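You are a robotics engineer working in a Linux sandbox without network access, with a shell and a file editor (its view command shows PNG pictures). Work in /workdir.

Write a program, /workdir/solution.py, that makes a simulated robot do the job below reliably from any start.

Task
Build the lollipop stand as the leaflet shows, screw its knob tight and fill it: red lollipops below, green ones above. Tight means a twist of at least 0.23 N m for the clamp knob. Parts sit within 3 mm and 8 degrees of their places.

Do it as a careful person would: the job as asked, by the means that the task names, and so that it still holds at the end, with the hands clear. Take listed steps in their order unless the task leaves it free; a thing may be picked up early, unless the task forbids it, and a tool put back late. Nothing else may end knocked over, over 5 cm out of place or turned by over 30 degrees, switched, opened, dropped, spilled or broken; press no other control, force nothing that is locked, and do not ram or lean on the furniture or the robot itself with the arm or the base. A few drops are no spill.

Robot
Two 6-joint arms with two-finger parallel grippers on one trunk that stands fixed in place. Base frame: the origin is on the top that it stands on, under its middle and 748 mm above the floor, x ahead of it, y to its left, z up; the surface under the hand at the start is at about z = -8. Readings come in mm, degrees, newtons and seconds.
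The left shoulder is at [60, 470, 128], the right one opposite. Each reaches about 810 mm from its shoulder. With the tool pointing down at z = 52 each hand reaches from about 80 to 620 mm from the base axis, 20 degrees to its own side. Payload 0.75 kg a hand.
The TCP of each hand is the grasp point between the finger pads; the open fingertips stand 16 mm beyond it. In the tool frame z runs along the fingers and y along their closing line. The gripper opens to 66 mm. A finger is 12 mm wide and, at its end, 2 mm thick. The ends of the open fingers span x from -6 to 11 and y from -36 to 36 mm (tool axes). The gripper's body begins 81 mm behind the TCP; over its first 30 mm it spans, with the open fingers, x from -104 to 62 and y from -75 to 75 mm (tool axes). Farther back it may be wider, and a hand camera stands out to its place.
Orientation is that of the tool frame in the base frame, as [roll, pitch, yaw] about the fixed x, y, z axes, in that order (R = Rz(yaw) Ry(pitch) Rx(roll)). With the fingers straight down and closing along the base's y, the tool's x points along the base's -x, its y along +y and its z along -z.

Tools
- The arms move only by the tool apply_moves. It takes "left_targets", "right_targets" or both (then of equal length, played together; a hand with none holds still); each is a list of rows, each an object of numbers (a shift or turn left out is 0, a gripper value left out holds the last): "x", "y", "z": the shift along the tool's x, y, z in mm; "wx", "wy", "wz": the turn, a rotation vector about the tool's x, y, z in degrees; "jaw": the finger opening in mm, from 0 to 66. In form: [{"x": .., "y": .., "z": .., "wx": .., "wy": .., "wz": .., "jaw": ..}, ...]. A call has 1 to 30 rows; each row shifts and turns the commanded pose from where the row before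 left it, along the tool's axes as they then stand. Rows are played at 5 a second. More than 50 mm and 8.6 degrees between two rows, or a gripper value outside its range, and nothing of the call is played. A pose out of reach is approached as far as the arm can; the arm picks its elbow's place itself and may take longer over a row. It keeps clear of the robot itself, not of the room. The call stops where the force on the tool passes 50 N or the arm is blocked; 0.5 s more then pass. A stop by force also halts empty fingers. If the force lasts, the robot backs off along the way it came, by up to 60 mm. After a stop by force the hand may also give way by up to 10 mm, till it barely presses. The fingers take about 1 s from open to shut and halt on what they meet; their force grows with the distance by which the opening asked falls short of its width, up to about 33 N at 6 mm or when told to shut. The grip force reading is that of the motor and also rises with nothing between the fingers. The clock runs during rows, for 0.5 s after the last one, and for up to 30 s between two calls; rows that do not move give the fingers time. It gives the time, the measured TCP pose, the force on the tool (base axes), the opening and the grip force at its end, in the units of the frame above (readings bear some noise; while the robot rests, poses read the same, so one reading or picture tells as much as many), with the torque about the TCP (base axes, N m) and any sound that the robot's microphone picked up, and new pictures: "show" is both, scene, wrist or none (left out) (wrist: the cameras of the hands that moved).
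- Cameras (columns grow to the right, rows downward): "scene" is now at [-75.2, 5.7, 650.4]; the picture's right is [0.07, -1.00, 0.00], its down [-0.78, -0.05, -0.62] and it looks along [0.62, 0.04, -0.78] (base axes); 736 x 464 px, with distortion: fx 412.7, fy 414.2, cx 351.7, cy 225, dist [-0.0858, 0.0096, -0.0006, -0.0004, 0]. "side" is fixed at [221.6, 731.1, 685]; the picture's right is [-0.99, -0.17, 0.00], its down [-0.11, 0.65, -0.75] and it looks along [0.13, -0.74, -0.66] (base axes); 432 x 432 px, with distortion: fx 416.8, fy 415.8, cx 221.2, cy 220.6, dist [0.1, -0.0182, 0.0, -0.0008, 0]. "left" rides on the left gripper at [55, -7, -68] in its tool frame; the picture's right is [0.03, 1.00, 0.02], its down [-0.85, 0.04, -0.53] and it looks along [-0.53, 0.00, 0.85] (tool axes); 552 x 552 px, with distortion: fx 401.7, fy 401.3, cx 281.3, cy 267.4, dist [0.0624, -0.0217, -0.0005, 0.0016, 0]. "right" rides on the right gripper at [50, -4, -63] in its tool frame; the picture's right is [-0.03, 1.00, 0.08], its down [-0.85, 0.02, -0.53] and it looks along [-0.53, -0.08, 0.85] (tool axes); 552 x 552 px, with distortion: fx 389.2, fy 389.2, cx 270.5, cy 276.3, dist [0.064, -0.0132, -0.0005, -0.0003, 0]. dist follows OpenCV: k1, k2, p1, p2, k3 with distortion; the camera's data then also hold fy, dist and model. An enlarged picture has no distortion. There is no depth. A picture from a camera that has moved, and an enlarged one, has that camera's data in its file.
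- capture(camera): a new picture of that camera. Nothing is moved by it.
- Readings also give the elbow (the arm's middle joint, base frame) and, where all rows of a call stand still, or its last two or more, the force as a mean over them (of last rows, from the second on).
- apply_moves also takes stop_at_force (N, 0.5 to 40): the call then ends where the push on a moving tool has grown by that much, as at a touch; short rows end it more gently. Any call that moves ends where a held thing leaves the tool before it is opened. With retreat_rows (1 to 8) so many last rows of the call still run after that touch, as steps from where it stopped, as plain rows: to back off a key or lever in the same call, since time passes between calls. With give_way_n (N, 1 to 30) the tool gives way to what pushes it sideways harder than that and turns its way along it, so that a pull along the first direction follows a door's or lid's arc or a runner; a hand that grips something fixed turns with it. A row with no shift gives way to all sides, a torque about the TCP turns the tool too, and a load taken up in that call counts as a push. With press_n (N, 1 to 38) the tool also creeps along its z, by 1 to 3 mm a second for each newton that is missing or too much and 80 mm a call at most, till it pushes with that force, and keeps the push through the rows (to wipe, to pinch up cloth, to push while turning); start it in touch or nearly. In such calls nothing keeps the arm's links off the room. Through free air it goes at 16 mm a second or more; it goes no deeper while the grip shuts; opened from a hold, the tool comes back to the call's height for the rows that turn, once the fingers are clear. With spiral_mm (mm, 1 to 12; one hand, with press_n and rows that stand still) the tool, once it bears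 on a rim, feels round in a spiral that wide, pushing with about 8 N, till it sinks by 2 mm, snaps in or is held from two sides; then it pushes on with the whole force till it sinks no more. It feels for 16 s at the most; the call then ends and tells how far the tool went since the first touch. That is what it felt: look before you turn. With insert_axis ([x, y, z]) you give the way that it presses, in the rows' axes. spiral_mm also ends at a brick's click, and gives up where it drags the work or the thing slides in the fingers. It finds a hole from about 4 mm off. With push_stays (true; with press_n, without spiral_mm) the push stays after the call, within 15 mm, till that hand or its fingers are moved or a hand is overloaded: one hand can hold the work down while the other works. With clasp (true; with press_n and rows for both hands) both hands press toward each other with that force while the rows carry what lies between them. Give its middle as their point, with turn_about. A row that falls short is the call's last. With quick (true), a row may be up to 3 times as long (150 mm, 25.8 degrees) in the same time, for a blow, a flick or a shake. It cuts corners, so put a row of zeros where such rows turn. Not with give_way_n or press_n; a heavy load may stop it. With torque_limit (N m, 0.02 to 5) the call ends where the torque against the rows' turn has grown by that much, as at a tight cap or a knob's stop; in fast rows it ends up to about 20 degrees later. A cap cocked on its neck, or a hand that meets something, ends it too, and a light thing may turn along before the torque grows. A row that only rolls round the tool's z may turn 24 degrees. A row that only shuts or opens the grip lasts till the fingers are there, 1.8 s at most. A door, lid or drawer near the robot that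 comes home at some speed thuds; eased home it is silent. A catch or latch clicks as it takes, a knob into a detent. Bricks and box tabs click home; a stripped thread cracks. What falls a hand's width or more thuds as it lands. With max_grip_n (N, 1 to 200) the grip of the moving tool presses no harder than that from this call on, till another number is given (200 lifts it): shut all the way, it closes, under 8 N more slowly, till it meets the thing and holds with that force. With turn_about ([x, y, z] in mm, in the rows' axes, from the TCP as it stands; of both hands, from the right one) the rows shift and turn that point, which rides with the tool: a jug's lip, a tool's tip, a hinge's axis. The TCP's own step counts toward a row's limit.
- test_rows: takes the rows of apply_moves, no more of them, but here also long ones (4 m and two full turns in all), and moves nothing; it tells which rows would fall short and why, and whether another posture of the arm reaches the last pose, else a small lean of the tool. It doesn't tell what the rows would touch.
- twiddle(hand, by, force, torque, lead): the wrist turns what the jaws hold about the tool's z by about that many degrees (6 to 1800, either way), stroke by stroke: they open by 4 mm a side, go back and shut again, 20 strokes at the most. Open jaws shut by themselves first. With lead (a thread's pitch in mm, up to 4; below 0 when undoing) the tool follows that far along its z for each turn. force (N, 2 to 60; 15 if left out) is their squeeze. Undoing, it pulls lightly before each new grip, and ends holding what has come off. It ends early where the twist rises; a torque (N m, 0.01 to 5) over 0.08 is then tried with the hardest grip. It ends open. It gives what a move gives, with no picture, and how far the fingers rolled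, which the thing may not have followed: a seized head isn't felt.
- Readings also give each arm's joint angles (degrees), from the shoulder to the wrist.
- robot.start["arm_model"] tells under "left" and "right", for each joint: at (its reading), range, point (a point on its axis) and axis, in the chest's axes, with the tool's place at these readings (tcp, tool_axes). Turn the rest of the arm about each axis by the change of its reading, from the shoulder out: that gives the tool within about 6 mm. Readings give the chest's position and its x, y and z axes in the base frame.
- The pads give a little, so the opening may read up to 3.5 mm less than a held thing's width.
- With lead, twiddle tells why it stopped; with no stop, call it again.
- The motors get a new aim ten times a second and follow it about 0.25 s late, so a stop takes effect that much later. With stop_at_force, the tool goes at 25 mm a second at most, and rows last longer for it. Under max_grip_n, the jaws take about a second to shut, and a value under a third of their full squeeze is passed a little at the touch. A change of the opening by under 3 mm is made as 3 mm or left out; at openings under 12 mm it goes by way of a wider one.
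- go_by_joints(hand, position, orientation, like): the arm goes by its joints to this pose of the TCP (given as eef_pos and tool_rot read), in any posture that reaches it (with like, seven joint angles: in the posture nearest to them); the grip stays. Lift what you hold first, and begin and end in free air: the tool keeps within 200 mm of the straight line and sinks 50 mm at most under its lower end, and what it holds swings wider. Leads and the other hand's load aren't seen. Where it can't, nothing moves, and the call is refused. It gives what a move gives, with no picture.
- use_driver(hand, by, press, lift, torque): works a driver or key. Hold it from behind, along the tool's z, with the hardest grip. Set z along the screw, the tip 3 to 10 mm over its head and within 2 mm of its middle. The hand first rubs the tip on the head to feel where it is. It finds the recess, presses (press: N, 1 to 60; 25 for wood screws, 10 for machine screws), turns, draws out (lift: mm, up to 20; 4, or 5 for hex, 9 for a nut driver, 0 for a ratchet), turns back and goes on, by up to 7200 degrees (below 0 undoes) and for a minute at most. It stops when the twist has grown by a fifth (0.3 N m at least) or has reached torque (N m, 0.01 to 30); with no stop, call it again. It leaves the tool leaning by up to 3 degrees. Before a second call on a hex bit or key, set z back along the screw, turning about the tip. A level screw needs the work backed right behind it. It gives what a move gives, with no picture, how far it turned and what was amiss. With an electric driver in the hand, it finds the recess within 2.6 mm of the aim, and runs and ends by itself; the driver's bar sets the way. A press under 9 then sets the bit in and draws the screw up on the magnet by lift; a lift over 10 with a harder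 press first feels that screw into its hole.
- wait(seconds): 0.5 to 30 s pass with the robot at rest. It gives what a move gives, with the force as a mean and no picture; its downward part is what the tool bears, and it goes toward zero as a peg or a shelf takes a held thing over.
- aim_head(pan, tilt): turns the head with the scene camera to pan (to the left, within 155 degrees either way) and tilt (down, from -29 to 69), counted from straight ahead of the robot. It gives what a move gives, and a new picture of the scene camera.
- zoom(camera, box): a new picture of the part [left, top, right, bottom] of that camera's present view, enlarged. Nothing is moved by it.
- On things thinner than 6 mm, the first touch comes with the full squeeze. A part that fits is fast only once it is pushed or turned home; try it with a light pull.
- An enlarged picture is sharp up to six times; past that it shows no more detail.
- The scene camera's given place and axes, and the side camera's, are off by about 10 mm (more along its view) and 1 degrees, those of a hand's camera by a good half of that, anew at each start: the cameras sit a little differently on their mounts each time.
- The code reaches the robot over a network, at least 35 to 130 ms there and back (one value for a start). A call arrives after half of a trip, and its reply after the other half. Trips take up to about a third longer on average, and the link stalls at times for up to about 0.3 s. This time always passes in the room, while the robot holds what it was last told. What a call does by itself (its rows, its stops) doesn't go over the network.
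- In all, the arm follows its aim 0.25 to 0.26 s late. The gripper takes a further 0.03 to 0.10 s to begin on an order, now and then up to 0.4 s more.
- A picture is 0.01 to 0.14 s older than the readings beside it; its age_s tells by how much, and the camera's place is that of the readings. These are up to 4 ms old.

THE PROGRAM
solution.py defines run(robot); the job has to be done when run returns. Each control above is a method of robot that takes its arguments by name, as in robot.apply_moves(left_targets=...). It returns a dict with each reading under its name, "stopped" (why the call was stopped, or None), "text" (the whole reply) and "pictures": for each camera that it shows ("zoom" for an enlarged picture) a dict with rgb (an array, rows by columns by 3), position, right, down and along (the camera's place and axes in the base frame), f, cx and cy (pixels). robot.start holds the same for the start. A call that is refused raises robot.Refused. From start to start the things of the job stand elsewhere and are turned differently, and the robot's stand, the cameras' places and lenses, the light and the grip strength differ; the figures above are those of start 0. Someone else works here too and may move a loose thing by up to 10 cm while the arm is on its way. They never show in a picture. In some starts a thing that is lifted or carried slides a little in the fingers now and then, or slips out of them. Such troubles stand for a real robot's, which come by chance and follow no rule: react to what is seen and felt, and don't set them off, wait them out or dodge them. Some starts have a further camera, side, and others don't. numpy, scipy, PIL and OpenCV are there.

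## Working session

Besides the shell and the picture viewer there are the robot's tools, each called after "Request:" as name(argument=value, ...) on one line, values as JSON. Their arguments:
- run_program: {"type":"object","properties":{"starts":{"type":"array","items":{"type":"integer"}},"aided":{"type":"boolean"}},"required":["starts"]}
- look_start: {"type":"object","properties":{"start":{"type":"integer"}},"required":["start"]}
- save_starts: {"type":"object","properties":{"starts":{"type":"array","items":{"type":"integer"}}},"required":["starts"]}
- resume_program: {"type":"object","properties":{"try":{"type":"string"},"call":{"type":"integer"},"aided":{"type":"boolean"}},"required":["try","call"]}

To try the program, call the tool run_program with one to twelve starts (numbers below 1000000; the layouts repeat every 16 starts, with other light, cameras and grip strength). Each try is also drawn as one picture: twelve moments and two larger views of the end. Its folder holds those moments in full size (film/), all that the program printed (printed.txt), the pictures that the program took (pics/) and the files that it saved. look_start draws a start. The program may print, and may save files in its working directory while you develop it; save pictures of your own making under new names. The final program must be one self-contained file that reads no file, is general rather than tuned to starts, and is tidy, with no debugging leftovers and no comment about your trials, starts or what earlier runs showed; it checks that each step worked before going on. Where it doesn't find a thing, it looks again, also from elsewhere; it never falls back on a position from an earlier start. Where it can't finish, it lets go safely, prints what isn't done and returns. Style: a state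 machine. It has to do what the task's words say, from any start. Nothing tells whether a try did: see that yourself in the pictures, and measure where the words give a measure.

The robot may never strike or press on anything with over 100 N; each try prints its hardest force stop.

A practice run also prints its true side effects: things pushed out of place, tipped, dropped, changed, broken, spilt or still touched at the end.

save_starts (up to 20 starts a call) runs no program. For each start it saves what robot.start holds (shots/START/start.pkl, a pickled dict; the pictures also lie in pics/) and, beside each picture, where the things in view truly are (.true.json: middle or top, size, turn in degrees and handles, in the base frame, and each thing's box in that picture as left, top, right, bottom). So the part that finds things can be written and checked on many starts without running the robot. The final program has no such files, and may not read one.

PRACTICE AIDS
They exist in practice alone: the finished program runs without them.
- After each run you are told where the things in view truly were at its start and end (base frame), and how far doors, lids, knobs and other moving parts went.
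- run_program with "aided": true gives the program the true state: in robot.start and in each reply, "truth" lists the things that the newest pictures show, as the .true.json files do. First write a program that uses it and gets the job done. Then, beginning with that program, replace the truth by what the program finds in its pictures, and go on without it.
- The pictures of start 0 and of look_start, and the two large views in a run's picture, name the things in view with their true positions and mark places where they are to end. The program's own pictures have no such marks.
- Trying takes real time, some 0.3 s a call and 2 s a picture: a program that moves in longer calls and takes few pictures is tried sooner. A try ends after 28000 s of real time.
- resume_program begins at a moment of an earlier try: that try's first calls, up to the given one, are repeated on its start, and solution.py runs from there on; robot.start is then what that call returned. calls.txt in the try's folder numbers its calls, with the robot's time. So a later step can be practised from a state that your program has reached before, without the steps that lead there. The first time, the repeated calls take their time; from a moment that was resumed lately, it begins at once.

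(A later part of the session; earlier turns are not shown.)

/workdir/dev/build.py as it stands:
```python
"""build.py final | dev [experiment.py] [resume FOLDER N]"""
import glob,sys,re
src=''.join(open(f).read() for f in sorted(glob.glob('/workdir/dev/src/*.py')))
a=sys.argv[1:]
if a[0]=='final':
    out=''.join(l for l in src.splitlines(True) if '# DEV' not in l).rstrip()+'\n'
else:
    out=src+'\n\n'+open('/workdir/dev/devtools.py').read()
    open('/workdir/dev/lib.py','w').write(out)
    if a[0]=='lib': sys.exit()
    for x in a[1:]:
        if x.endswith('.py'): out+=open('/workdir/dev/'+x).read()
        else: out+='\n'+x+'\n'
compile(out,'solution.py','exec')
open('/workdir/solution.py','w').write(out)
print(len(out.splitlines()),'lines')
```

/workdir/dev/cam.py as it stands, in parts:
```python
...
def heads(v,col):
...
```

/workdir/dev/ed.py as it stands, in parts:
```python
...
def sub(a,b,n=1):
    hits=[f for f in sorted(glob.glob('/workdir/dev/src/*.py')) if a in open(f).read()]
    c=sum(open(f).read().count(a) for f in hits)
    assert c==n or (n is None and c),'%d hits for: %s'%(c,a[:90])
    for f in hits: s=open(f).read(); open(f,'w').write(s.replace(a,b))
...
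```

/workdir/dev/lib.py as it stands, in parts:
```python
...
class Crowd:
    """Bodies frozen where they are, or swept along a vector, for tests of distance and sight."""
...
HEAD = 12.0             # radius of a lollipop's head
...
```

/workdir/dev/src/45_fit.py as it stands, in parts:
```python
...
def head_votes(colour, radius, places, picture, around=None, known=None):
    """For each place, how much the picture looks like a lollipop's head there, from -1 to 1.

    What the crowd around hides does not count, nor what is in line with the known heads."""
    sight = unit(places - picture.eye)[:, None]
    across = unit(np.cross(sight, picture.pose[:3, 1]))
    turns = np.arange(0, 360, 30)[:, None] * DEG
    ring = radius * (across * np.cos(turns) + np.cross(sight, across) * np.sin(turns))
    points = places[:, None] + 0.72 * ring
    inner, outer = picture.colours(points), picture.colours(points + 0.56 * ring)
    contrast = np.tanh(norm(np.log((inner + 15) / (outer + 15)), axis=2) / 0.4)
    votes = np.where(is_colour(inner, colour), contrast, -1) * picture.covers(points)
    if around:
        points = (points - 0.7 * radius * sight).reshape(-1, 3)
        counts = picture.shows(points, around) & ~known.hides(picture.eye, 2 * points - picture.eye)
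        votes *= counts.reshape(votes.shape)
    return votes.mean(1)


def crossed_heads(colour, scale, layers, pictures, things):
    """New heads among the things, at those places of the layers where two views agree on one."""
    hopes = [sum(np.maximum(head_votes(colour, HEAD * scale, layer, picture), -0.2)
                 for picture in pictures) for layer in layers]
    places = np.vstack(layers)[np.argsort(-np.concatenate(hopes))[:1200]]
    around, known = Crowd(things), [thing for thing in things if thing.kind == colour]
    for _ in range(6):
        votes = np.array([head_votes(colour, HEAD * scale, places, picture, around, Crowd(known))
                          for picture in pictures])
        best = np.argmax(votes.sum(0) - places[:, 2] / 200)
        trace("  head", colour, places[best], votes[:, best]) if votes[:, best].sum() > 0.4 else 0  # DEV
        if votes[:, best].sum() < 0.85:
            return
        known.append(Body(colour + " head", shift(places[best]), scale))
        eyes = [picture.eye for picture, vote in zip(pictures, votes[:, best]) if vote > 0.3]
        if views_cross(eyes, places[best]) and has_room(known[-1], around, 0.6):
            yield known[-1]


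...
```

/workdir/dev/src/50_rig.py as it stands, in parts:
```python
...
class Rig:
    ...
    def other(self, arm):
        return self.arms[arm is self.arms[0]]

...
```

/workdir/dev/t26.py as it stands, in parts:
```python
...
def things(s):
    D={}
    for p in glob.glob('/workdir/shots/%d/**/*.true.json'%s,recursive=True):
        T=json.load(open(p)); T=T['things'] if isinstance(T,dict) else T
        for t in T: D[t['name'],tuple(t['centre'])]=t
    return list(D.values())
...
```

```bash
cd /workdir/dev && cat src/80_planner.py src/50_rig.py
```

```text
# ---------------------------------------------------------------------------- planning

BACK = 55.0     # length of the straight way on which open fingers come and go
HOVER = 20.0    # how far over the post or socket a load is looked at

# Where on its axis a thing is gripped, how wide it is there, how far beyond the TCP that is, and
# the tool's headings and tilts to try as it rests on the table, in degrees.  Only a kind's first grip serves for mounting.
Grip = namedtuple("Grip", "height width bite headings tilts")
GRIPS = {
    "large tier": [Grip(18, 30.2, 8, range(0, 90, 15), (35, 28, 42, 15, 0))],
    "small tier": [Grip(18, 30.2, 7, (45, 30, 60, 0), (0, 15, 30, 42))],
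    "sleeve": [Grip(27, 27.0, 5, [0], (0, 15, 30, 45, 60, 90))],
    "knob": [Grip(14, 29.6, 6, [0], (0, 15, 30, 45, 60, 90, 135))],
    **dict.fromkeys(LOLLIPOPS, [
        Grip(0, 2 * HEAD, 9, (0, 18, -18, 36, -36), (38, 28, 47, 60, 81, 15, 0, -15, -30, -45, -60)),
        Grip(-30, 3.4, 11.5, [0], (0, -15, -30, 20)), Grip(-45, 3.4, 11.5, [0], (0, -25, 25))]),
}
SOCKET_GRIP = Grip(18, 12.4, 9, (0, 25, -25, 50, -50), (45, 35, 55))

# A grasp is an arm, the thing's pose in its tool frame, and the width between its fingers.
Grasp = namedtuple("Grasp", "arm hold width")
# A seat is a place in the frame of the part that bears it, and how deep a thing goes in there.
Seat = namedtuple("Seat", "bearer place depth")
# A site is a thing's pose, and the shifts that lead from it into free air.
Site = namedtuple("Site", "pose way seat", defaults=[None])
# A move takes or leaves a thing at a site.
Move = namedtuple("Move", "cost grasp site tool opening")


def grasps(thing, grip, arms, place=0 * Z):
    """The ways to hold the thing with a grip on its axis or at a place beside it."""
    axes = shift(-thing.place) @ thing.pose @ turn(Z * math.atan2(place[1], place[0]))
    if thing.kind in LOLLIPOPS:
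        axes = axes @ turn(-Y * LYING)
    for tilt, heading, flip in itertools.product(grip.tilts, grip.headings, (0, math.pi)):
        tool = (shift(thing.outward(place + grip.height * Z)) @ axes @ turn(Z * heading * DEG)
                @ turn(Y * (180 + tilt) * DEG) @ turn(Z * flip) @ shift(-grip.bite * Z))
        for arm in arms:
            yield Grasp(arm, inv(tool) @ thing.pose, grip.width * thing.scale)


def free_seats(kind, stand):
    """Where on the stand a thing of that kind belongs."""
    if kind in STACK:
        return [Seat(stand[0], STACK[kind] * Z, (POST - STACK[kind]) * stand[0].scale)]
    tier = next(part for part in stand if part.kind == BEARERS[kind])
    seats = [Seat(tier, place + (DISC + STICK) * Z, (SOCKET - DISC) * tier.scale)
             for place in SOCKETS[tier.kind]]
    return [seat for seat in seats
            if all(norm(part.place - seated(seat)[:3, 3]) > HEAD for part in stand)]


def seated(seat):
    return seat.bearer.pose @ shift(seat.place * seat.bearer.scale)


def cheapest(moves):
    return min(filter(None, moves), key=lambda move: move.cost, default=None)


def tightness(room, enough):
    return max(1 - room / enough, 0) ** 2


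class Planner:
    """Finds how one thing can be taken, and how it can be brought to a seat or laid down."""

    def __init__(self, rig, thing, seats=(), more=()):
        self.rig, self.thing = rig, thing
        self.others = [other for other in (*rig.room[1:], *rig.things, *more) if other is not thing]
        self.obstacles = {arm: Crowd(self.others + rig.other(arm).bodies(PARKED))
                          for arm in rig.arms}
        self.grasps = [grasp for grip in GRIPS[thing.kind] for grasp in grasps(thing, grip, rig.arms)]
        self.goals = [Site(seated(seat), [(seat.depth + HOVER) * Z], seat) for seat in seats]
        self.mounts = {}

    def rate(self, grasp, site):
        """The move at the site with that grasp, or None if the arm cannot make it."""
        arm, tool, path = grasp.arm, site.pose @ inv(grasp.hold), []
        if tool[2, 2] > 0:
            return None
        for step in (0 * Z, -BACK * tool[:3, 2], *site.way, site.way[-1] / 2):
            path.append(arm.reach(shift(step) @ tool, 2 * DEG))
            if path[-1] is None or abs(path[-1] - path[0]).max() > 50 * DEG:
                return None
        strain = 0.7 * tightness(min(map(arm.leeway, path)), 14 * DEG)
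        strain += 0.5 * sum(norm((tool - old)[:3] / (0.5, 0.5, 0.5, 12)) < 1 for old in self.rig.tried)
        beneath, moves = Crowd([self.thing.at(site.pose), self.rig.table]), []
        for spare, cost in ((18, strain), (9, strain + 0.15)):
            hand = Crowd(arm.bodies(path[0], grasp.width + spare)[:4], -BACK * tool[:3, 2])
            own = hand.gap(beneath, 3)
            room = hand.gap(self.obstacles[arm], 7) if own > 0.2 else 0
            if room > 0.2:
                cost += 0.4 * tightness(own, 3) + tightness(room, 7)
                moves.append(Move(cost, grasp, site, tool, grasp.width + spare))
            if room == 7:
                break
        if not moves:
            return None
        *limbs, upper_arm = arm.bodies(path[0], grasp.width)
        room = Crowd(limbs[:4]).gap(Crowd([upper_arm]), 7)
        for a, b in zip([0 * Z, *site.way], site.way):
            swept = Crowd([limb.at(shift(a) @ limb.pose) for limb in limbs], b - a)
            room = swept.gap(self.obstacles[arm], room)
        move = cheapest(moves)
        return move._replace(cost=move.cost + tightness(room, 7)) if room > 0.2 else None

    def best(self, grasp, sites):
        """The cheapest move at any of the sites, with the thing turned about its axis at will."""
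        best, spins = None, range(0, 360, 90 if self.thing.kind in SOCKETS else 15)
        for spin, site in itertools.product(spins, sites):
            turned = site._replace(pose=site.pose @ turn(Z * spin * DEG))
            best = cheapest([best, self.rate(grasp, turned)])
            if best and best.cost < 0.05:
                break
        return best

    def mount(self, grasp):
        """The move that brings the thing to a seat with that grasp, or None."""
        serves = grasp.width == self.grasps[0].width
        screws = self.thing.kind != "knob" or grasp.hold[2, 2] < -0.999
        if id(grasp) not in self.mounts:
            self.mounts[id(grasp)] = self.best(grasp, self.goals) if serves and screws else None
        return self.mounts[id(grasp)]

    def options(self, site):
        """The moves that take the thing at the site, and the cheapest pair that mounts it."""
        takes, best, least = [], None, math.inf
        for grasp in self.grasps:
            if take := self.best(grasp, [site]):
                takes.append(take)
                mount = take.cost < least and self.mount(grasp)
                if mount and take.cost + mount.cost < least:
                    best, least = (take, mount), take.cost + mount.cost
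            if least < 0.25:
                break
        return sorted(takes, key=lambda take: take.cost - take.grasp.width / 80), best, least

    def steadying(self, arm):
        """The move by which the arm holds the thing, a tier, by a socket, or None."""
        return cheapest(self.rate(grasp, Site(self.thing.pose, [0 * Z]))
                        for place in SOCKETS[self.thing.kind]
                        for grasp in grasps(self.thing, SOCKET_GRIP, [arm], place))

    def way_out(self):
        """Straight up, or first out from under whatever is not to be moved."""
        fixed = Crowd([other for other in self.others if other.kind not in LOLLIPOPS])
        for length, heading in itertools.product((0, 15, 30, 45, 60, 80), range(0, 360, 30)):
            aside = put(turn(Z * heading * DEG), length * X)
            raised = self.thing.at(shift(aside + 6 * Z) @ self.thing.pose)
            if Crowd([raised], 45 * Z).gap(fixed, 5) > (4 if length else 0.01):
                return [aside + Z, aside + 50 * Z] if length else [50 * Z]
        return [50 * Z]

    def spots(self, slant=0, count=400):
        """Sites on the table with free room round them, first near its middle.

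        A lollipop may be off its lying pose by up to that slant, and then topples a little."""
        others, kind = Crowd(self.others), self.thing.kind
        for ease in np.linspace(0, 1, count):
            tip = 0 if self.thing.axis[2] > -0.5 else 90 * DEG
            if kind in LOLLIPOPS:
                tip = LYING + slant * RANDOM.uniform(-0.5, 1)
            place = [250, 0, 0] + RANDOM.uniform(-1, 1, 3) * (130 + 40 * ease, 200 + 200 * ease, 0)
            pose = turn(Z * RANDOM.uniform(0, 2 * math.pi)) @ turn(Y * tip)
            body = resting(self.thing.at(shift(place) @ pose), self.rig.level + 1.5)
            room = 55 - 35 * ease
            if Crowd([body], 200 * Z).gap(others, room) >= room:
                yield Site(body.pose, [40 * Z])

    def lay(self, grasp):
        """A move that lays the thing down as it is held, or None."""
        sites = itertools.chain(*(self.spots(slant * DEG, 200) for slant in (0, 30, 80)))
        return cheapest(itertools.islice(filter(None, (self.best(grasp, [site]) for site in sites)), 6))

    def plan(self):
        """A move that takes the thing and one that mounts it or lays it down better, or None."""
        takes, direct, cost = self.options(Site(self.thing.pose, self.way_out()))
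        best, least, tried = direct, cost - 0.5, 0
        for site in self.spots():
            if not takes or least < takes[0].cost + 0.3 + 0.05 * tried:
                break
            for take in (takes[0], takes[RANDOM.integers(len(takes))]):
                if lay := self.best(take.grasp, [site]):
                    onward = min(self.options(site)[2], 3) if self.goals else 0
                    if take.cost + lay.cost + onward < least:
                        best, least = (take, lay), take.cost + lay.cost + onward
                    tried += 1
                    break
            tried += 0.25
        if takes and not best and (lay := self.lay(takes[0].grasp)):
            best = takes[0], lay
        trace("plan", self.thing.kind, "takes", len(takes), "direct", cost, "tried", tried, *([*[(m.grasp.arm.side, round(m.cost, 2), m.site.pose[:3, 3].round(), m.tool[:3, 2]) for m in best], "axis", best[0].grasp.hold[:3, 2], "width", best[0].grasp.width, "way", *best[0].site.way] if best else []))  # DEV
        return best


# ------------------------------------------------------------------- the robot as a whole

BERTH = 10.0    # kept free, beyond the margins, on the way through the air


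class Rig:
    """Both arms and the cameras, and the bodies that the arms must keep clear of."""

    def __init__(self, robot):
        self.robot = robot
        self.arms = [Arm(robot, "left"), Arm(robot, "right")]
        self.table = Body("table", shift(-6 * Z))
        self.room = [self.table, Body("room", np.eye(4))]
        self.room += [Body("mount", arm.shoulder) for arm in self.arms]
        self.things = []
        self.tried = []     # tool poses at which a grip has been tried
        self.head = Picture(robot.aim_head(pan=0, tilt=60)["pictures"]["scene"])

    @property
    def level(self):
        """The height of the table's top."""
        return self.table.place[2]

    def other(self, arm):
        return self.arms[arm is self.arms[0]]

    def nearest(self, place):
        return min(self.arms, key=lambda arm: norm(arm.shoulder[:3, 3] - place))

    def obstacles(self, arm, more=()):
        other = self.other(arm)
        return Crowd([*self.room, *self.things, *other.bodies(), *other.carried(), *more])

    def clearance(self, arm, joints, obstacles, enough=BERTH):
        """The free room round the arm and its load, toward the room and its own upper arm."""
        *moving, forearm, upper_arm = arm.bodies(joints)
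        hand = Crowd(moving + arm.carried(joints))
        enough = hand.gap(Crowd([upper_arm]), hand.gap(obstacles, enough))
        return Crowd([forearm]).gap(obstacles, enough)

    def routes(self, arm, goal):
        """Lists of joint angles that lead the arm to the goal clear of everything."""
        obstacles, start = self.obstacles(arm), arm.joints
        ends = [(end, self.clearance(arm, end, obstacles) - 1) for end in (start, goal)]
        if ends[1][1] < -2:
            return

        def free(a, b):
            stations = np.linspace(a, b, math.ceil(norm(b - a) / (2 * DEG)) + 2)
            for joints in RANDOM.permutation(stations):
                wanted = min(BERTH, *(room + 0.4 * norm(joints - end) / DEG for end, room in ends))
                if self.clearance(arm, joints, obstacles) < wanted:
                    return False
            return True

        def raised(joints, noise):
            """Joint angles with the hand higher and drawn in toward the shoulder."""
            via = joints + RANDOM.normal(size=6) * noise
            via[1:3] += RANDOM.uniform(0.1, 1) * (PARKED - joints)[1:3] * RANDOM.uniform(0.5, 1, 2)
            via[1] -= RANDOM.uniform(0, 15) * DEG
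            return np.clip(via, LOWEST + arm.error, HIGHEST + arm.error)

        if free(start, goal):
            yield [start, goal]
        firsts, seconds = [start], [goal]
        for noise in np.linspace(0, 30 * DEG, 100):
            if free(start, first := raised(start, noise)):
                firsts.append(first)
                if free(first, goal):
                    yield [start, first, goal]
            if free(second := raised(goal, noise), goal):
                seconds.append(second)
                if free(start, second):
                    yield [start, second, goal]
            if min(len(firsts), len(seconds)) > 1 and free(firsts[-1], seconds[-1]):
                yield [start, firsts[-1], seconds[-1], goal]

    def travel(self, arm, goal):
        if abs(goal - arm.joints).max() < 0.7 * DEG:
            return
        if arm.command is None:
            arm.anchor()
        path = next(filter(arm.allows, itertools.islice(self.routes(arm, goal), 12)), None)
        if path is None:
            raise Setback(f"no free way for the {arm.side} arm")
        arm.trim = np.zeros(6)
        for leg in zip(path, path[1:]):
            arm.follow(leg, FAST)

    def withdraw(self, arm):
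        """Draws a hand out into free air: a load straight up, empty fingers backward."""
        way, obstacles = Z if arm.load else -arm.tool[:3, 2], self.obstacles(arm)
        goal, widest = None, self.clearance(arm, arm.joints, obstacles)
        for length in range(10, 170, 10):
            pose = shift(length * way) @ arm.tool
            joints = arm.reach(pose, -2 * DEG)
            if joints is None or widest >= BERTH:
                break
            room = self.clearance(arm, joints, obstacles)
            if room > widest:
                goal, widest = pose, room
            elif room < min(widest - 1, 1):
                break
        if goal is not None:
            arm.slide(goal)

    def park(self):
        for arm in sorted(self.arms, key=lambda arm: -arm.tool[2, 3]):
            self.travel(arm, PARKED)

    def developed(self, data, arm):
        """A picture just taken by a hand's camera or, with no arm, by the head's."""
        screens = arm.bodies()[:2] if arm else []
        screens += [body for other in self.arms if other is not arm for body in other.bodies()]
        return Picture(data, arm.tool @ arm.camera if arm else self.head.pose, screens, arm)

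    def picture(self, arm=None):
        name = arm.side if arm else "scene"
        return self.developed(self.robot.capture(camera=name)["pictures"][name], arm)

    def close_up(self, place, radius, arm=None):
        """A new, enlarged picture of a ball round the place."""
        lens = arm.lens if arm else self.head
        ways = unit(np.array(list(itertools.product((-1, 0, 1), repeat=3))))
        pixels = lens.pixels(place + radius * ways, arm.tool @ arm.camera if arm else None)
        low = np.clip(pixels.min(0), 0, lens.size - 40).astype(int)
        high = np.clip(pixels.max(0) + 1, low + 40, lens.size).astype(int)
        reply = self.robot.zoom(camera=arm.side if arm else "scene", box=low.tolist() + high.tolist())
        return self.developed(reply["pictures"]["zoom"], arm)

    def viewpoint(self, arm, points, ranges, slopes, eyes=(), more=(), subject=None, count=25):
        """Free joint angles from which the arm's camera sees the points well, with a rating.

        The view should cross those from the other eyes, and keep clear of more bodies."""
        obstacles = self.obstacles(arm, more)
        things = [thing for thing in self.things if thing.kind != "headroom" and thing is not subject]
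        screens = Crowd([*things, *self.other(arm).bodies(), *more])
        middle, options = points.mean(0), []
        for _ in range(60 * count):
            slope, heading = RANDOM.uniform(*slopes) * DEG, RANDOM.uniform(0, 2 * math.pi)
            sight = put(turn(Z * heading) @ turn(Y * slope), X)
            eye = middle - RANDOM.uniform(*ranges) * sight
            camera = pointing(eye, sight) @ turn(Z * RANDOM.uniform(0, 2 * math.pi))
            camera = camera @ turn(-X * RANDOM.uniform(0, 18) * DEG)
            joints = arm.reach(camera @ inv(arm.camera), 3 * DEG)
            if joints is None or self.clearance(arm, joints, obstacles, 2 * BERTH) < 2 * BERTH:
                continue
            seen = arm.lens.covers(points, 25, camera) & ~screens.hides(eye, points)
            seen &= ~Crowd(arm.bodies(joints)[:2]).hides(eye, points, 2)
            effort = 0.04 * abs(joints - arm.joints).max()
            crossing = min([0.8] + [norm(np.cross(sight, unit(middle - other))) for other in eyes])
            options.append((seen.mean() - (0.8 - crossing) - effort, joints))
            if len(options) == count:
                break
        return max(options, key=lambda option: option[0], default=(-math.inf, None))
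```

```bash
cd /workdir/dev && export OMP_NUM_THREADS=1 && python3 build.py lib && time python3 t32.py 018_start8 2>&1 | cut -c1-200 | head -70; cat t23.py | head -20
```

```text
--- 98 foot [341.61 -94.76  -6.12]
[98]   head red [ 353.39 -114.48   37.27] [0.57 0.98]
[98]   head red [363.89 -82.98  33.77] [0.56 0.61]
[98]   head red [321.89 -93.48  26.77] [0.61 0.4 ]
[98]   head red [ 332.39 -131.98   44.27] [0.44 0.63]
[98]   head red [377.89 -65.48   9.27] [0.38 0.46]
[98]   head green [451.39  -9.48  86.27] [ 1.   -0.42]
[98] inspect foot [341.56 -94.65  -6.12] [-0.05  0.1   0.  ] [0. 0. 1.] 0.00 8.47 2 0.58
5.1 0.0
--- 101 large tier [226.92 197.02  -6.22]
[101] inspect large tier [227.19 197.38  -6.22] [0.27 0.37 0.  ] [0. 0. 1.] 0.00 75.01 2 0.75
[101] plan large tier takes 2 direct 0.01 tried 0 ('left', (0.01), array([227., 197.,  -6.]), array([-0.15, -0.55, -0.82])) ('left', (0.01), array([341., -95.,  32.]), array([ 0.08, -0.57, -0.82])) ax
pick
1.0 0.0
--- 163 sleeve [ 148.71 -301.41   -6.18]
[163]   head green [ 182.86 -309.26    5.77] [0.95 0.98]
[163]   head green [ 179.36 -312.76    5.77] [0.17 0.42]
[163] inspect sleeve [ 148.64 -301.41   -6.18] [-0.07  0.    0.  ] [0. 0. 1.] 0.00 0.93 2 0.78
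[163] plan sleeve takes 1 direct 0.00 tried 0 ('right', 0.0, array([ 149., -301.,   -6.]), array([ 0.,  0., -1.])) ('right', (0.0), array([341., -95.,  59.]), array([ 0.,  0., -1.])) axis [-0.  0. -1.
pick
0.6 0.0
--- 225 small tier [274.26  60.61  -6.05]
[225] inspect small tier [274.57  60.8   -6.05] [0.31 0.18 0.  ] [0. 0. 1.] 0.00 -1.28 2 0.74
[225] plan small tier takes 2 direct 0.01 tried 0 ('right', 0.0, array([275.,  61.,  -6.]), array([ 0.,  0., -1.])) ('right', (0.01), array([341., -95., 100.]), array([ 0.,  0., -1.])) axis [-0.  0. -
pick
0.8 0.0
--- 286 knob [ 207.16 -166.96   -6.23]
[286] inspect knob [ 207.44 -167.31   -6.23] [ 0.28 -0.35  0.  ] [0. 0. 1.] 0.00 -0.61 2 0.75
[286] plan knob takes 10 direct 0.30 tried 0 ('right', 0.0, array([ 207., -167.,   -6.]), array([ 0., -0., -1.])) ('right', (0.3), array([341., -94., 127.]), array([-0.,  0., -1.])) axis [ 0.  0. -1.]
pick
0.3 0.2
--- 514 red [ 293.64 -451.36    5.72]
[514]   head red [ 293.14 -448.36    5.77] [1.   0.98]
[514]   head red [ 335.14 -511.36    5.77] [0.98 0.  ]
[514]   head red [ 296.64 -451.86    5.77] [0.25 0.42]
[514] inspect red [ 293.44 -451.      6.1 ] [-0.2   0.36  0.38] [ 0.23 -0.96  0.14] 0.83 -62.48 2 0.73
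[514] plan red takes 1 direct 0.08 tried 0 ('right', (0.08), array([ 293., -451.,    6.]), array([-0.14,  0.61, -0.78])) ('right', 0.0, array([ 388., -132.,  106.]), array([-0.39,  0.56, -0.73])) axis
pick
0.8 0.0
--- 566 red [ 338.32 -512.42    5.78]
[566]   head red [ 337.82 -516.42    5.77] [0.99 0.99]
[566]   head red [ 337.82 -509.42    5.77] [0.42 0.5 ]
[566] inspect red [ 338.34 -512.03    6.13] [0.01 0.39 0.35] [-0.99  0.06  0.1 ] 0.72 131.67 2 0.68
inspect
1.0 0.0
--- 573 red [445.06  66.75   5.76]
[573]   head red [434.06  66.25  16.27] [0.97 1.  ]
[573]   head red [430.56  66.25  26.77] [0.33 0.4 ]
[573] inspect red [433.44  65.74  17.73] [-11.62  -1.01  11.97] [0.94 0.1  0.34] 14.74 5.42 2 0.69
[573] plan red takes 35 direct 1.32 tried 1.25 ('left', 0.0, array([433.,  66.,  18.]), array([ 0.18,  0.02, -0.98])) ('left', 0.0, array([208.,  18.,   8.]), array([ 0.,  0., -1.])) axis [-0.99  0.  
pick
0.9 1.0
--- 596 red [518.19 -64.21   5.74]
[596]   head red [517.69 -68.21   5.77] [0.96 1.  ]
[596]   head red [521.19 -61.21   5.77] [0.5  0.33]
[596]   head green [535.19 -12.21   5.77] [0.99 0.95]
[596]   head green [531.69  -8.71   5.77] [0.33 0.31]
[596] inspect red [518.96 -64.18   6.76] [0.77 0.03 1.02] [0.56 0.82 0.16] 5.23 45.80 2 0.66
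[596] plan red takes 23 direct inf tried 1.25 ('right', 0.0, array([519., -64.,   7.]), array([ 0.15,  0.21, -0.97])) ('right', 0.0, array([ 143., -153.,    8.]), array([ 0.12, -0.23, -0.97])) axis [-
pick
1.7 0.6
--- 622 red [331.84 134.81   5.82]
[622]   head red [331.34 134.31   5.77] [1.   0.96]
[622]   head red [327.84 137.81   5.77] [0.32 0.28]
[622] inspect red [332.23 135.53   5.45] [ 0.39  0.72 -0.37] [ 0.68 -0.73 -0.  ] 5.43 -36.73 2 0.69
[622] plan red takes 3 direct 0.05 tried 0 ('left', (0.01), array([332., 136.,   5.]), array([-0.28,  0.3 , -0.91])) ('left', (0.05), array([381., -43., 106.]), array([-0.59, -0.69, -0.41])) axis [-0.
pick
0.7 0.2
--- 812 red [124.09 -34.7    5.76]
[812]   head red [123.59 -35.2    5.77] [1. 1.]
import json,glob,os,numpy as np,cv2,math
S=sorted(int(s) for s in os.listdir('/workdir/shots'))
def things(s):
    T={}
    for f in glob.glob('/workdir/shots/%d/pics/*.true.json'%s):
        J=json.load(open(f)); J=J['things'] if isinstance(J,dict) else J
        for t in J: T[(t['name'],tuple(t['centre']))]=t
    return list(T.values())
if __name__=='__main__':
    ims=[]
    for s in S:
        T=things(s); im=np.full((150,240,3),235,np.uint8); k=0.17
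        P=lambda x,y:(int((120-y*k)*8),int((135-x*k)*8))
        for y in(-470,470): cv2.rectangle(im,P(168,y+115),P(-100,y-115),(90,90,90),-1,shift=3)
        n=0
        for t in sorted(T,key=lambda t:'d lollipop' in t['name'] or 'n lollipop' in t['name']):
            c=t['centre']; a=math.radians(t['yaw']); u=np.array([math.cos(a),math.sin(a)]); v=np.array([-u[1],u[0]]); nm=t['name']
            if nm in('red lollipop','green lollipop'):
                n+=1; h=np.array(c[:2])+u*29*math.sin(math.radians(t['tilt'])); e=np.array(c[:2])-u*41*math.sin(math.radians(t['tilt']))
                cv2.line(im,P(*h),P(*e),(0,0,0) if 78<t['tilt']<84 else (255,0,255),1,cv2.LINE_AA,3); cv2.circle(im,P(*h),20,(0,0,255) if nm[0]=='r' else (0,150,0),-1,cv2.LINE_AA,3)
real	0m29.552s
user	0m28.340s
sys	0m1.176s
```

```bash
cd /workdir/dev && cat ed.py && cat > e.py <<'EOF'
from ed import *
sub('45_fit.py', """    around, known = Crowd(things), [thing for thing in things if thing.kind == colour]
    for _ in range(6):
""", """    around = Crowd(things)
    known = [thing for thing in things if thing.solids[0].colour == colour]
    for _ in range(6):
""")
sub('45_fit.py', """        best = np.argmax(votes.sum(0) - places[:, 2] / 200)
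""", """        for other in known:
            votes *= norm(places - other.place, axis=1) > 1.5 * HEAD
        best = np.argmax(votes.sum(0) - places[:, 2] / 200)
""")
sub('45_fit.py', """nor what is in line with the known heads.""", """nor what is in line with the known things.""")
EOF
python3 e.py && export OMP_NUM_THREADS=1 && python3 build.py lib && (python3 t32.py 018_start8,98,566 018_start1 018_start2 > a.txt 2>&1 & python3 t32.py 018_start3 018_start11 > b.txt 2>&1; wait); cut -c1-150 a.txt | grep -v "^[0-9.]* [0-9.]*$" | head -120
```

```text
import glob
def sub(a,b,n=1):
    hits=[f for f in sorted(glob.glob('/workdir/dev/src/*.py')) if a in open(f).read()]
    c=sum(open(f).read().count(a) for f in hits)
    assert c==n or (n is None and c),'%d hits for: %s'%(c,a[:90])
    for f in hits: s=open(f).read(); open(f,'w').write(s.replace(a,b))
def between(a,z,b):
    """replaces from a up to (not including) z"""
    hits=[f for f in sorted(glob.glob('/workdir/dev/src/*.py')) if a in open(f).read()]
    assert len(hits)==1 and open(hits[0]).read().count(a)==1,'hits %s for: %s'%(hits,a[:90])
    s=open(hits[0]).read(); i=s.index(a); j=s.index(z,i+len(a)) if z else len(s); open(hits[0],'w').write(s[:i]+b+s[j:])Traceback (most recent call last):
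  File "/workdir/dev/e.py", line 2, in <module>
    sub('45_fit.py', """    around, known = Crowd(things), [thing for thing in things if thing.kind == colour]
    ~~~^^^^^^^^^^^^^^^^^^^^^^^^^^^^^^^^^^^^^^^^^^^^^^^^^^^^^^^^^^^^^^^^^^^^^^^^^^^^^^^^^^^^^^^^^^^^^^^^^^^^^^^
        for _ in range(6):
        ^^^^^^^^^^^^^^^^^^
    ...<2 lines>...
        for _ in range(6):
        ^^^^^^^^^^^^^^^^^^
    """)
    ^^^^
  File "/workdir/dev/ed.py", line 5, in sub
    assert c==n or (n is None and c),'%d hits for: %s'%(c,a[:90])
           ^^^^^^^^^^^^^^^^^^^^^^^^^
AssertionError: 0 hits for: 45_fit.py
cut: a.txt: No such file or directory
```

```bash
cd /workdir/dev && sed -i "s/sub('45_fit.py', /sub(/" e.py && python3 e.py && export OMP_NUM_THREADS=1 && python3 build.py lib && (python3 t32.py 018_start8,98,566 018_start1 018_start2 > a.txt 2>&1 & python3 t32.py 018_start3 018_start11 > b.txt 2>&1; wait); cut -c1-130 a.txt | grep -v "^[0-9.]* [0-9.]*$" | grep -v "^pick" | head -150
```

```text
--- 98 foot [341.61 -94.76  -6.12]
[98]   head red [444.39 -58.48  82.77] [1.   0.17]
[98]   head green [451.39  -9.48  86.27] [ 1.   -0.42]
[98] inspect foot [341.5  -94.62  -6.12] [-0.11  0.13  0.  ] [0. 0. 1.] 0.00 8.42 2 0.58
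--- 566 red [ 338.32 -512.42    5.78]
[566]   head red [ 337.82 -516.42    5.77] [0.99 0.99]
[566] inspect red [ 338.92 -513.41    4.53] [ 0.6  -0.99 -1.25] [-1.    0.04  0.08] 0.66 131.16 2 0.65
[566] plan red takes 1 direct 0.25 tried 0 ('right', (0.23), array([ 339., -513.,    5.]), array([ 0.57,  0.34, -0.75])) ('right',
--- 100 foot [293.28 104.5   -6.87]
[100]   head red [359.72  37.94   4.81] [0.98 1.  ]
[100]   head green [363.22 212.94  85.31] [0.98 0.  ]
[100] inspect foot [293.14 104.2   -6.87] [-0.15 -0.29  0.  ] [0. 0. 1.] 0.00 -0.07 2 0.66
--- 103 red [359.16  40.72   4.91]
[103]   head red [358.66  40.22   4.81] [0.99 1.  ]
[103] inspect red [359.39  40.02   4.63] [ 0.22 -0.7  -0.29] [ 0.48 -0.87 -0.08] 2.08 -45.86 2 0.62
[103] plan red takes 29 direct inf tried 1.25 ('right', (0.0), array([359.,  40.,   5.]), array([-0.12,  0.21, -0.97])) ('right', 
--- 129 large tier [170.54 299.39  -6.9 ]
[129] inspect large tier [170.9  299.49  -6.9 ] [0.36 0.1  0.  ] [0. 0. 1.] 0.00 77.95 2 0.75
[129] plan large tier takes 1 direct 0.00 tried 0 ('left', 0.0, array([171., 299.,  -7.]), array([ 0.12,  0.56, -0.82])) ('left', 
--- 182 sleeve [  64.77 -274.7    -6.88]
[182] inspect sleeve [  65.05 -274.76   -6.88] [ 0.28 -0.06  0.  ] [0. 0. 1.] 0.00 -0.02 2 0.80
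[182] plan sleeve takes 5 direct 0.00 tried 0 ('right', 0.0, array([  65., -275.,   -7.]), array([-0.5 ,  0.  , -0.87])) ('right',
--- 240 small tier [153.28 -28.49  -6.72]
[240] inspect small tier [153.31 -28.45  -6.72] [0.03 0.04 0.  ] [0. 0. 1.] 0.00 26.56 2 0.71
[240] plan small tier takes 1 direct 0.02 tried 0 ('left', 0.0, array([153., -28.,  -7.]), array([ 0.,  0., -1.])) ('left', (0.02)
--- 288 knob [ 287.34 -226.23   -6.92]
[288] inspect knob [ 287.8  -226.51   -6.92] [ 0.46 -0.28  0.  ] [0. 0. 1.] 0.00 -0.72 2 0.79
[288] plan knob takes 8 direct inf tried 1.25 ('right', (0.0), array([ 288., -227.,   -7.]), array([ 0., -0., -1.])) ('right', 0.0
--- 312 knob [177.97 -47.41  -6.9 ]
[312] inspect knob [178.19 -47.73  -6.9 ] [ 0.22 -0.32  0.  ] [0. 0. 1.] 0.00 -0.09 2 0.77
[312] plan knob takes 14 direct 0.35 tried 0 ('left', (0.0), array([178., -48.,  -7.]), array([ 0., -0., -1.])) ('left', (0.35), a
--- 463 red [ 93.57 138.6    4.79]
[463]   head red [ 93.07 138.1    4.81] [0.99 0.98]
[463] inspect red [ 95.   139.53   5.33] [1.43 0.92 0.54] [0.9  0.4  0.15] 10.03 19.70 2 0.71
[463] plan red takes 1 direct 0.00 tried 0 ('left', 0.0, array([ 95., 140.,   5.]), array([-0.57, -0.25, -0.79])) ('left', 0.0, ar
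--- 510 red [ 305.52 -119.64    4.77]
[510]   head red [ 305.02 -120.14    8.31] [0.98 0.96]
[510] inspect red [ 306.13 -120.88    5.7 ] [ 0.61 -1.24  0.93] [ 0.52 -0.84  0.17] 15.39 -47.97 2 0.67
[510] plan red takes 4 direct 0.23 tried 0 ('right', (0.23), array([ 306., -121.,    6.]), array([ 0.04,  0.46, -0.89])) ('right',
--- 560 red [504.91  27.63   4.86]
[560]   head red [504.41  27.13   4.81] [0.94 1.  ]
[560] inspect red [504.22  27.76   5.53] [-0.69  0.14  0.68] [-0.04  0.99  0.16] 7.49 75.01 2 0.69
[560] plan red takes 1 direct 0.00 tried 0 ('left', 0.0, array([504.,  28.,   6.]), array([ 0.02, -0.61, -0.79])) ('left', 0.0, ar
--- 621 red [ 179.55 -145.12    4.83]
[621]   head red [ 179.05 -142.12    4.81] [0.99 1.  ]
[621] inspect red [ 179.73 -145.12    4.53] [ 0.18 -0.   -0.3 ] [0.83 0.54 0.15] 3.55 27.05 2 0.67
[621] plan red takes 2 direct 0.02 tried 0 ('right', (0.02), array([ 180., -145.,    5.]), array([-0.52, -0.34, -0.78])) ('right',
--- 670 green [161.02 167.11   4.87]
[670]   head green [164.02 166.61   4.81] [1.   0.95]
[670] inspect green [160.87 167.25   4.6 ] [-0.16  0.14 -0.28] [0.47 0.87 0.16] 1.49 50.41 2 0.62
[670] plan green takes 1 direct 0.02 tried 0 ('left', (0.02), array([161., 167.,   5.]), array([-0.11, -0.6 , -0.79])) ('left', 0.
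--- 724 green [428.93 243.95   4.97]
[724]   head green [417.93 239.95  18.81] [0.99 0.96]
[724] inspect green [417.77 238.78  18.17] [-11.16  -5.17  13.2 ] [ 0.96 -0.07  0.27] 8.22 -3.60 2 0.56
[724] plan green takes 18 direct 1.41 tried 2.50 ('left', 0.0, array([418., 239.,  18.]), array([ 0.11, -0.01, -0.99])) ('left', (
--- 730 green [588.27 422.44   4.69]
[730]   head green [587.77 421.94   4.81] [0.98 0.98]
[730] inspect green [588.53 422.13   5.35] [ 0.26 -0.31  0.66] [-0.99  0.03  0.14] 3.05 134.82 2 0.57
[730] plan green takes 1 direct 0.21 tried 0 ('left', (0.21), array([589., 422.,   5.]), array([ 0.6 ,  0.17, -0.78])) ('left', 0.
--- 736 green [584.05 148.98   4.91]
[736]   head red [604.55 116.98   4.81] [0.22 0.23]
[736]   head green [583.55 148.48   4.81] [0.97 0.99]
[736] inspect green [583.71 148.53   5.81] [-0.34 -0.45  0.89] [-0.6   0.17 -0.78] 6.12 56.92 2 0.61
[736] plan green takes 12 direct inf tried 2.25 ('left', (0.48), array([584., 149.,   6.]), array([ 0.49, -0.14, -0.86])) ('left',
--- 766 green [227.43 -71.1    4.82]
[766]   head green [226.93 -71.6    4.81] [1.   0.98]
[766] inspect green [227.38 -71.41   4.65] [-0.05 -0.31 -0.17] [ 0.74 -0.66  0.13] 1.65 -33.96 2 0.63
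[766] plan green takes 1 direct 0.17 tried 0 ('right', (0.14), array([227., -71.,   5.]), array([-0.48,  0.42, -0.77])) ('right', 
--- 837 green [412.67 224.47   4.92]
[837]   head green [419.17 237.97  15.31] [0.98 0.97]
[837]   head green [373.67 220.47  71.31] [0.41 0.  ]
[837] inspect green [417.74 239.02  17.77] [ 5.06 14.55 12.85] [ 0.95 -0.08  0.32] 55.97 -4.19 2 0.61
[837] plan green takes 19 direct 1.25 tried 1.25 ('left', 0.0, array([418., 239.,  18.]), array([ 0.16, -0.01, -0.99])) ('left', (
--- 857 green [459.19 246.4    5.07]
[857]   head green [416.69 238.9   18.81] [0.98 0.99]
[857] inspect green [417.13 238.86  18.84] [-42.06  -7.54  13.78] [ 0.93 -0.08  0.35] 13.12 -4.49 2 0.64
[857] plan green takes 24 direct 0.90 tried 2.50 ('left', 0.0, array([417., 239.,  19.]), array([ 0.2 , -0.02, -0.98])) ('left', 0
--- 899 green [422.6  278.81   4.73]
[899]   head green [415.1  239.81  18.81] [0.97 0.97]
[899]   head green [376.6  218.81  71.31] [0.41 0.  ]
[899] inspect green [417.58 238.66  19.18] [ -5.01 -40.14  14.44] [ 0.93 -0.09  0.35] 31.17 -4.62 2 0.72
[899] plan green takes 22 direct 1.01 tried 1.50 ('left', 0.0, array([418., 239.,  19.]), array([ 0.2 , -0.02, -0.98])) ('left', (
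--- 911 green [403.81 240.43   4.87]
[911]   head green [417.31 236.43  18.81] [0.99 0.99]
[911] inspect green [417.72 238.7   17.95] [13.91 -1.73 13.08] [ 0.94 -0.09  0.32] 139.50 -4.59 2 0.60
[911] plan green takes 19 direct 1.26 tried 2.75 ('left', 0.0, array([418., 239.,  18.]), array([ 0.17, -0.02, -0.99])) ('left', (
--- 963 green [429.03 243.97   4.93]
[963]   head green [418.03 239.97  15.31] [0.98 0.98]
[963] inspect green [417.48 238.9   17.91] [-11.55  -5.07  12.98] [ 0.94 -0.09  0.34] 12.55 -4.63 2 0.65
[963] plan green takes 20 direct 1.23 tried 1.25 ('left', 0.0, array([417., 239.,  18.]), array([ 0.19, -0.02, -0.98])) ('left', (
--- 969 green [588.38 422.35   4.7 ]
[969]   head green [587.88 425.35   4.81] [0.96 0.99]
[969]   head green [528.38 383.35  64.31] [0.5 0. ]
[969] inspect green [589.04 422.28   5.06] [ 0.66 -0.06  0.37] [-0.99  0.04  0.14] 0.69 134.63 2 0.58
[969] plan green takes 4 direct 0.11 tried 0 ('left', (0.11), array([589., 422.,   5.]), array([ 0.52,  0.34, -0.78])) ('left', 0.
--- 978 green [404.81 221.29   5.01]
[978]   head green [414.81 238.29  18.81] [0.98 0.98]
[978] inspect green [417.   238.5   19.22] [12.2  17.21 14.21] [ 0.93 -0.09  0.36] 38.31 -4.74 2 0.66
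[978] plan green takes 25 direct 0.89 tried 1.25 ('left', 0.0, array([417., 238.,  19.]), array([ 0.2 , -0.02, -0.98])) ('left', 0
--- 989 green [424.51 222.26   4.92]
[989]   head green [417.01 239.26  18.81] [0.99 0.98]
[989] inspect green [417.31 238.63  18.97] [-7.21 16.37 14.05] [ 0.93 -0.09  0.35] 14.49 -4.69 2 0.67
[989] plan green takes 23 direct 0.97 tried 2.75 ('left', 0.0, array([417., 239.,  19.]), array([ 0.2 , -0.02, -0.98])) ('left', 0
--- 995 green [424.99 223.35   4.02]
[995]   head green [417.49 236.85  18.81] [0.99 0.95]
[995] inspect green [417.4  238.69  18.96] [-7.59 15.34 14.93] [ 0.93 -0.08  0.35] 18.18 -4.55 2 0.66
[995] plan green takes 23 direct 0.99 tried 1.25 ('left', 0.0, array([417., 239.,  19.]), array([ 0.19, -0.02, -0.98])) ('left', 0
--- 1001 green [425.52 226.22   1.59]
[1001]   head green [418.02 239.72  15.31] [0.98 0.94 0.93]
[1001] inspect green [418.2  238.59  17.93] [-7.32 12.38 16.34] [ 0.94 -0.09  0.32] 16.38 -4.72 3 0.67
[1001] plan green takes 18 direct 1.45 tried 1.25 ('left', 0.0, array([418., 239.,  18.]), array([ 0.17, -0.02, -0.99])) ('left', 
--- 96 foot [ 274.03 -117.55   -1.59]
[96]   head green [375.51  -2.07  11.27] [0.96 0.99]
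[96] inspect foot [ 274.79 -117.72   -1.59] [ 0.76 -0.17  0.  ] [0. 0. 1.] 0.00 3.50 2 0.58
--- 99 green [376.57   1.73  11.3 ]
[99]   head green [379.57   1.23  11.27] [1.   0.98]
[99]   head green [372.57  43.23  11.27] [0.97 0.88]
[99] inspect green [377.27   1.79  10.28] [ 0.71  0.07 -1.02] [0.5  0.86 0.1 ] 1.81 48.19 2 0.55
[99] plan green takes 35 direct inf tried 2.75 ('right', (0.04), array([377.,   2.,  10.]), array([ 0.23,  0.39, -0.89])) ('right'
--- 128 large tier [179.68 131.22  -1.75]
[128] inspect large tier [179.86 131.37  -1.75] [0.18 0.15 0.  ] [0. 0. 1.] 0.00 39.37 2 0.68
[128] plan large tier takes 3 direct 0.00 tried 0 ('left', 0.0, array([180., 131.,  -2.]), array([-0.44, -0.36, -0.82])) ('left', 
--- 196 sleeve [ 500.84 -364.85   -1.74]
[196]   head red [ 476.88 -381.81   11.27] [0.95 0.98]
[196] inspect sleeve [ 501.   -367.4    -1.74] [ 0.15 -2.55  0.  ] [0. 0. 1.] 0.00 0.17 2 0.79
[196] plan sleeve takes 1 direct 0.01 tried 0 ('right', (0.01), array([ 501., -367.,   -2.]), array([ 0.,  0., -1.])) ('right', 0.
--- 250 red [ 232.25 -324.92   11.41]
[250]   head red [ 231.75 -325.42   14.77] [1. 1.]
[250]   head green [ 189.75 -321.92   11.27] [1.   0.99]
[250] inspect red [ 232.5  -324.9    11.94] [0.25 0.02 0.53] [ 0.24  0.82 -0.53] 3.98 42.48 2 0.59
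[250] plan red takes 30 direct inf tried 7.50 ('right', (0.71), array([ 233., -325.,   12.]), array([-0.03, -0.29, -0.96])) ('righ
--- 273 small tier [ 253.29 -382.74   -1.58]
[273]   head green [ 190.84 -322.7    11.27] [0.99 0.58]
[273] inspect small tier [ 253.99 -384.47   -1.58] [ 0.69 -1.72  0.  ] [0. 0. 1.] 0.00 43.12 2 0.71
[273] plan small tier takes 1 direct 0.00 tried 0 ('right', 0.0, array([ 254., -384.,   -2.]), array([ 0.,  0., -1.])) ('right', (
--- 330 knob [ 129.17 -305.74   -1.75]
[330] inspect knob [ 129.34 -305.93   -1.75] [ 0.17 -0.2   0.  ] [0. 0. 1.] 0.00 -0.34 2 0.75
[330] plan knob takes 1 direct 0.14 tried 0 ('right', 0.0, array([ 129., -306.,   -2.]), array([ 0.,  0., -1.])) ('right', (0.14),
--- 489 red [ 474.71 -378.31   11.27]
[489]   head red [ 474.21 -382.31   11.27] [0.99 0.97]
[489]   head red [ 432.21 -347.31   60.27] [0.5 0. ]
[489] inspect red [ 475.11 -379.18   10.88] [ 0.4  -0.87 -0.39] [-0.22  0.96  0.15] 6.62 83.14 2 0.57
[489] plan red takes 1 direct 0.00 tried 0 ('right', 0.0, array([ 475., -379.,   11.]), array([ 0.14, -0.61, -0.78])) ('right', 0.
--- 538 red [561.87 116.99  11.34]
[538]   head red [564.87 119.99  11.27] [1.   0.98]
[538]   head red [515.87 105.99  56.77] [0.41 0.  ]
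[538] inspect red [562.52 117.47  10.63] [ 0.65  0.48 -0.71] [-0.64  0.76  0.12] 5.42 102.38 2 0.55
[538] plan red takes 2 direct 0.00 tried 0 ('left', (0.0), array([563., 117.,  11.]), array([ 0.26, -0.59, -0.76])) ('left', 0.0, 
--- 544 red [605.71 208.91  11.44]
[544]   head red [605.21 208.41  11.27] [0.98 1.  ]
```

```bash
cd /workdir/dev && grep -c "inspect" b.txt; grep -n "no hand\|Error\|Traceback" a.txt b.txt | head; rm -rf ../runs/011_* ../runs/012_* ../runs/013_* ../runs/014_* ../runs/015_* ../runs/016_*; python3 build.py dev && cat devtools.py | head -90
```

```text
35
2341 lines
# ---- development aids (never part of the final program)
import os, pickle, time, sys, traceback
np.set_printoptions(precision=2, suppress=True, linewidth=220)
cv2.setNumThreads(1)
_REC = None
def trace(*a):
    s = ' '.join(('%.2f' % x) if isinstance(x, (float, np.floating)) else str(x) for x in a).replace('np.float64', '').replace('np.int64', '')
    if _REC is None or _REC.robot is None: print('[%s]' % (_REC.n if _REC else ''), s)
    else:
        with open('trace.txt', 'a') as f: f.write('[%d t%.0f c%.0f] %s\n' % (_REC.n, _REC.t, time.process_time(), s))
def _pack(r):
    r = dict(r); r['pictures'] = {k: dict(p, rgb=cv2.imencode('.png', np.ascontiguousarray(p['rgb']), [cv2.IMWRITE_PNG_COMPRESSION, 1])[1]) for k, p in (r.get('pictures') or {}).items()}
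    return r
def _unpack(r):
    r = dict(r); r['pictures'] = {k: dict(p, rgb=cv2.imdecode(p['rgb'], 1)) for k, p in r['pictures'].items()}
    return r
def load_call(folder, n):
    name, k, r = pickle.load(open('%s/rec/%04d.pkl' % (folder, n), 'rb'))
    return name, k, (_unpack(r) if isinstance(r, dict) else r)
class EndOfRecord(BaseException): pass
class Recorder:
    """Records every call of the real robot, or replays a record (robot=None)."""
    def __init__(s, robot, folder='.', n=0):
        global _REC
        _REC = s; s.robot, s.folder, s.n, s.t = robot, folder, n, 0
        if robot is None:
            s.Refused = type('Refused', (Exception,), {}); s.start = load_call(folder, n)[2]
        else:
            os.makedirs('rec', exist_ok=True); s.Refused = robot.Refused; s.start = robot.start; s._save('start', {}, robot.start)
        s.last = s.start
    def _save(s, name, k, r):
        pickle.dump((name, k, _pack(r) if isinstance(r, dict) else r), open('rec/%04d.pkl' % s.n, 'wb'))
    def __reduce__(s): return (int, ())
    def __getattr__(s, name):
        def call(**k):
            s.n += 1
            if s.robot is None:
                if not os.path.exists('%s/rec/%04d.pkl' % (s.folder, s.n)): raise EndOfRecord()
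                nm, k0, r = load_call(s.folder, s.n)
                if nm != name: raise EndOfRecord('diverged at %d: %s for %s' % (s.n, name, nm))
                if isinstance(r, str): raise s.Refused(r)
            else:
                try: r = getattr(s.robot, name)(**k)
                except s.Refused as e:
                    s._save(name, k, str(e)); trace('REFUSED', name, e); raise
                s._save(name, k, r)
            s.t = r.get('t', s.t); s.last = r
            return r
        return call
class _P(pickle.Pickler):
    def persistent_id(s, o):
        if isinstance(o, Recorder): return ('robot',)
        if isinstance(o, type) and globals().get(o.__name__) is o: return ('class', o.__name__)
        if isinstance(o, list):
            for k, v in SHAPES.items():
                if v is o: return ('shape', k)
        if o is RANDOM: return ('random',)
class _U(pickle.Unpickler):
    def persistent_load(s, p):
        return _REC if p[0] == 'robot' else RANDOM if p[0] == 'random' else SHAPES[p[1]] if p[0] == 'shape' else globals()[p[1]]
def snapshot(obj):
    if _REC is not None and _REC.robot is not None:
        _P(open('rec/state%04d.pkl' % _REC.n, 'wb')).dump((obj, RANDOM.bit_generator.state))
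def restore(folder, n):
    obj, RANDOM.bit_generator.state = _U(open('%s/rec/state%04d.pkl' % (folder, n), 'rb')).load()
    return obj


NAMES={'large tier':'large tier','small tier':'small tier','spacer sleeve':'sleeve','clamp knob':'knob','lollipop stand foot':'foot','red lollipop':'red','green lollipop':'green','lollipop holder':'holder','leaflet':'leaflet'}
def truth_bodies(T, s=None):
    out=[]
    s = s or [t['size'][0] for t in T if t['name']=='large tier'][0]/150
    for t in T:
        k=NAMES[t['name']]; c=np.array([*t['centre'][:2],t['foot_top_z'][0]]); P=shift(c)@turn(Z*t['yaw']*DEG)
        if k=='leaflet':
            w=t['size'][0]/420; P=P@turn(Z*90*DEG)
            if P[0,0]<0: P=P@turn(Z*np.pi)
            out.append(Body(k,P@shift(-X*96.5*w),w))
        elif k in('red','green'): out.append(Body(k,shift(t['centre'])@shift(Z*4),s))
        else: out.append(Body(k,P,s))
    return out


def overlay(p, bodies, crop=None, size=None, dots=True):
    im=np.ascontiguousarray(p.rgb[...,::-1]); k=1; o=np.zeros(2)
    if crop is not None:
        c,r=crop; u=p.pixels(np.asarray(c,float)); w=r*p.focal[0]/max(put(inv(p.pose),np.asarray(c,float))[2],1); k=size/2/w; o=u-w
        im=cv2.warpAffine(im,np.array([[k,0,-k*o[0]],[0,k,-k*o[1]]]),(size,size),flags=cv2.INTER_CUBIC)
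    else: im=im.copy()
    C=Crowd(bodies)
```

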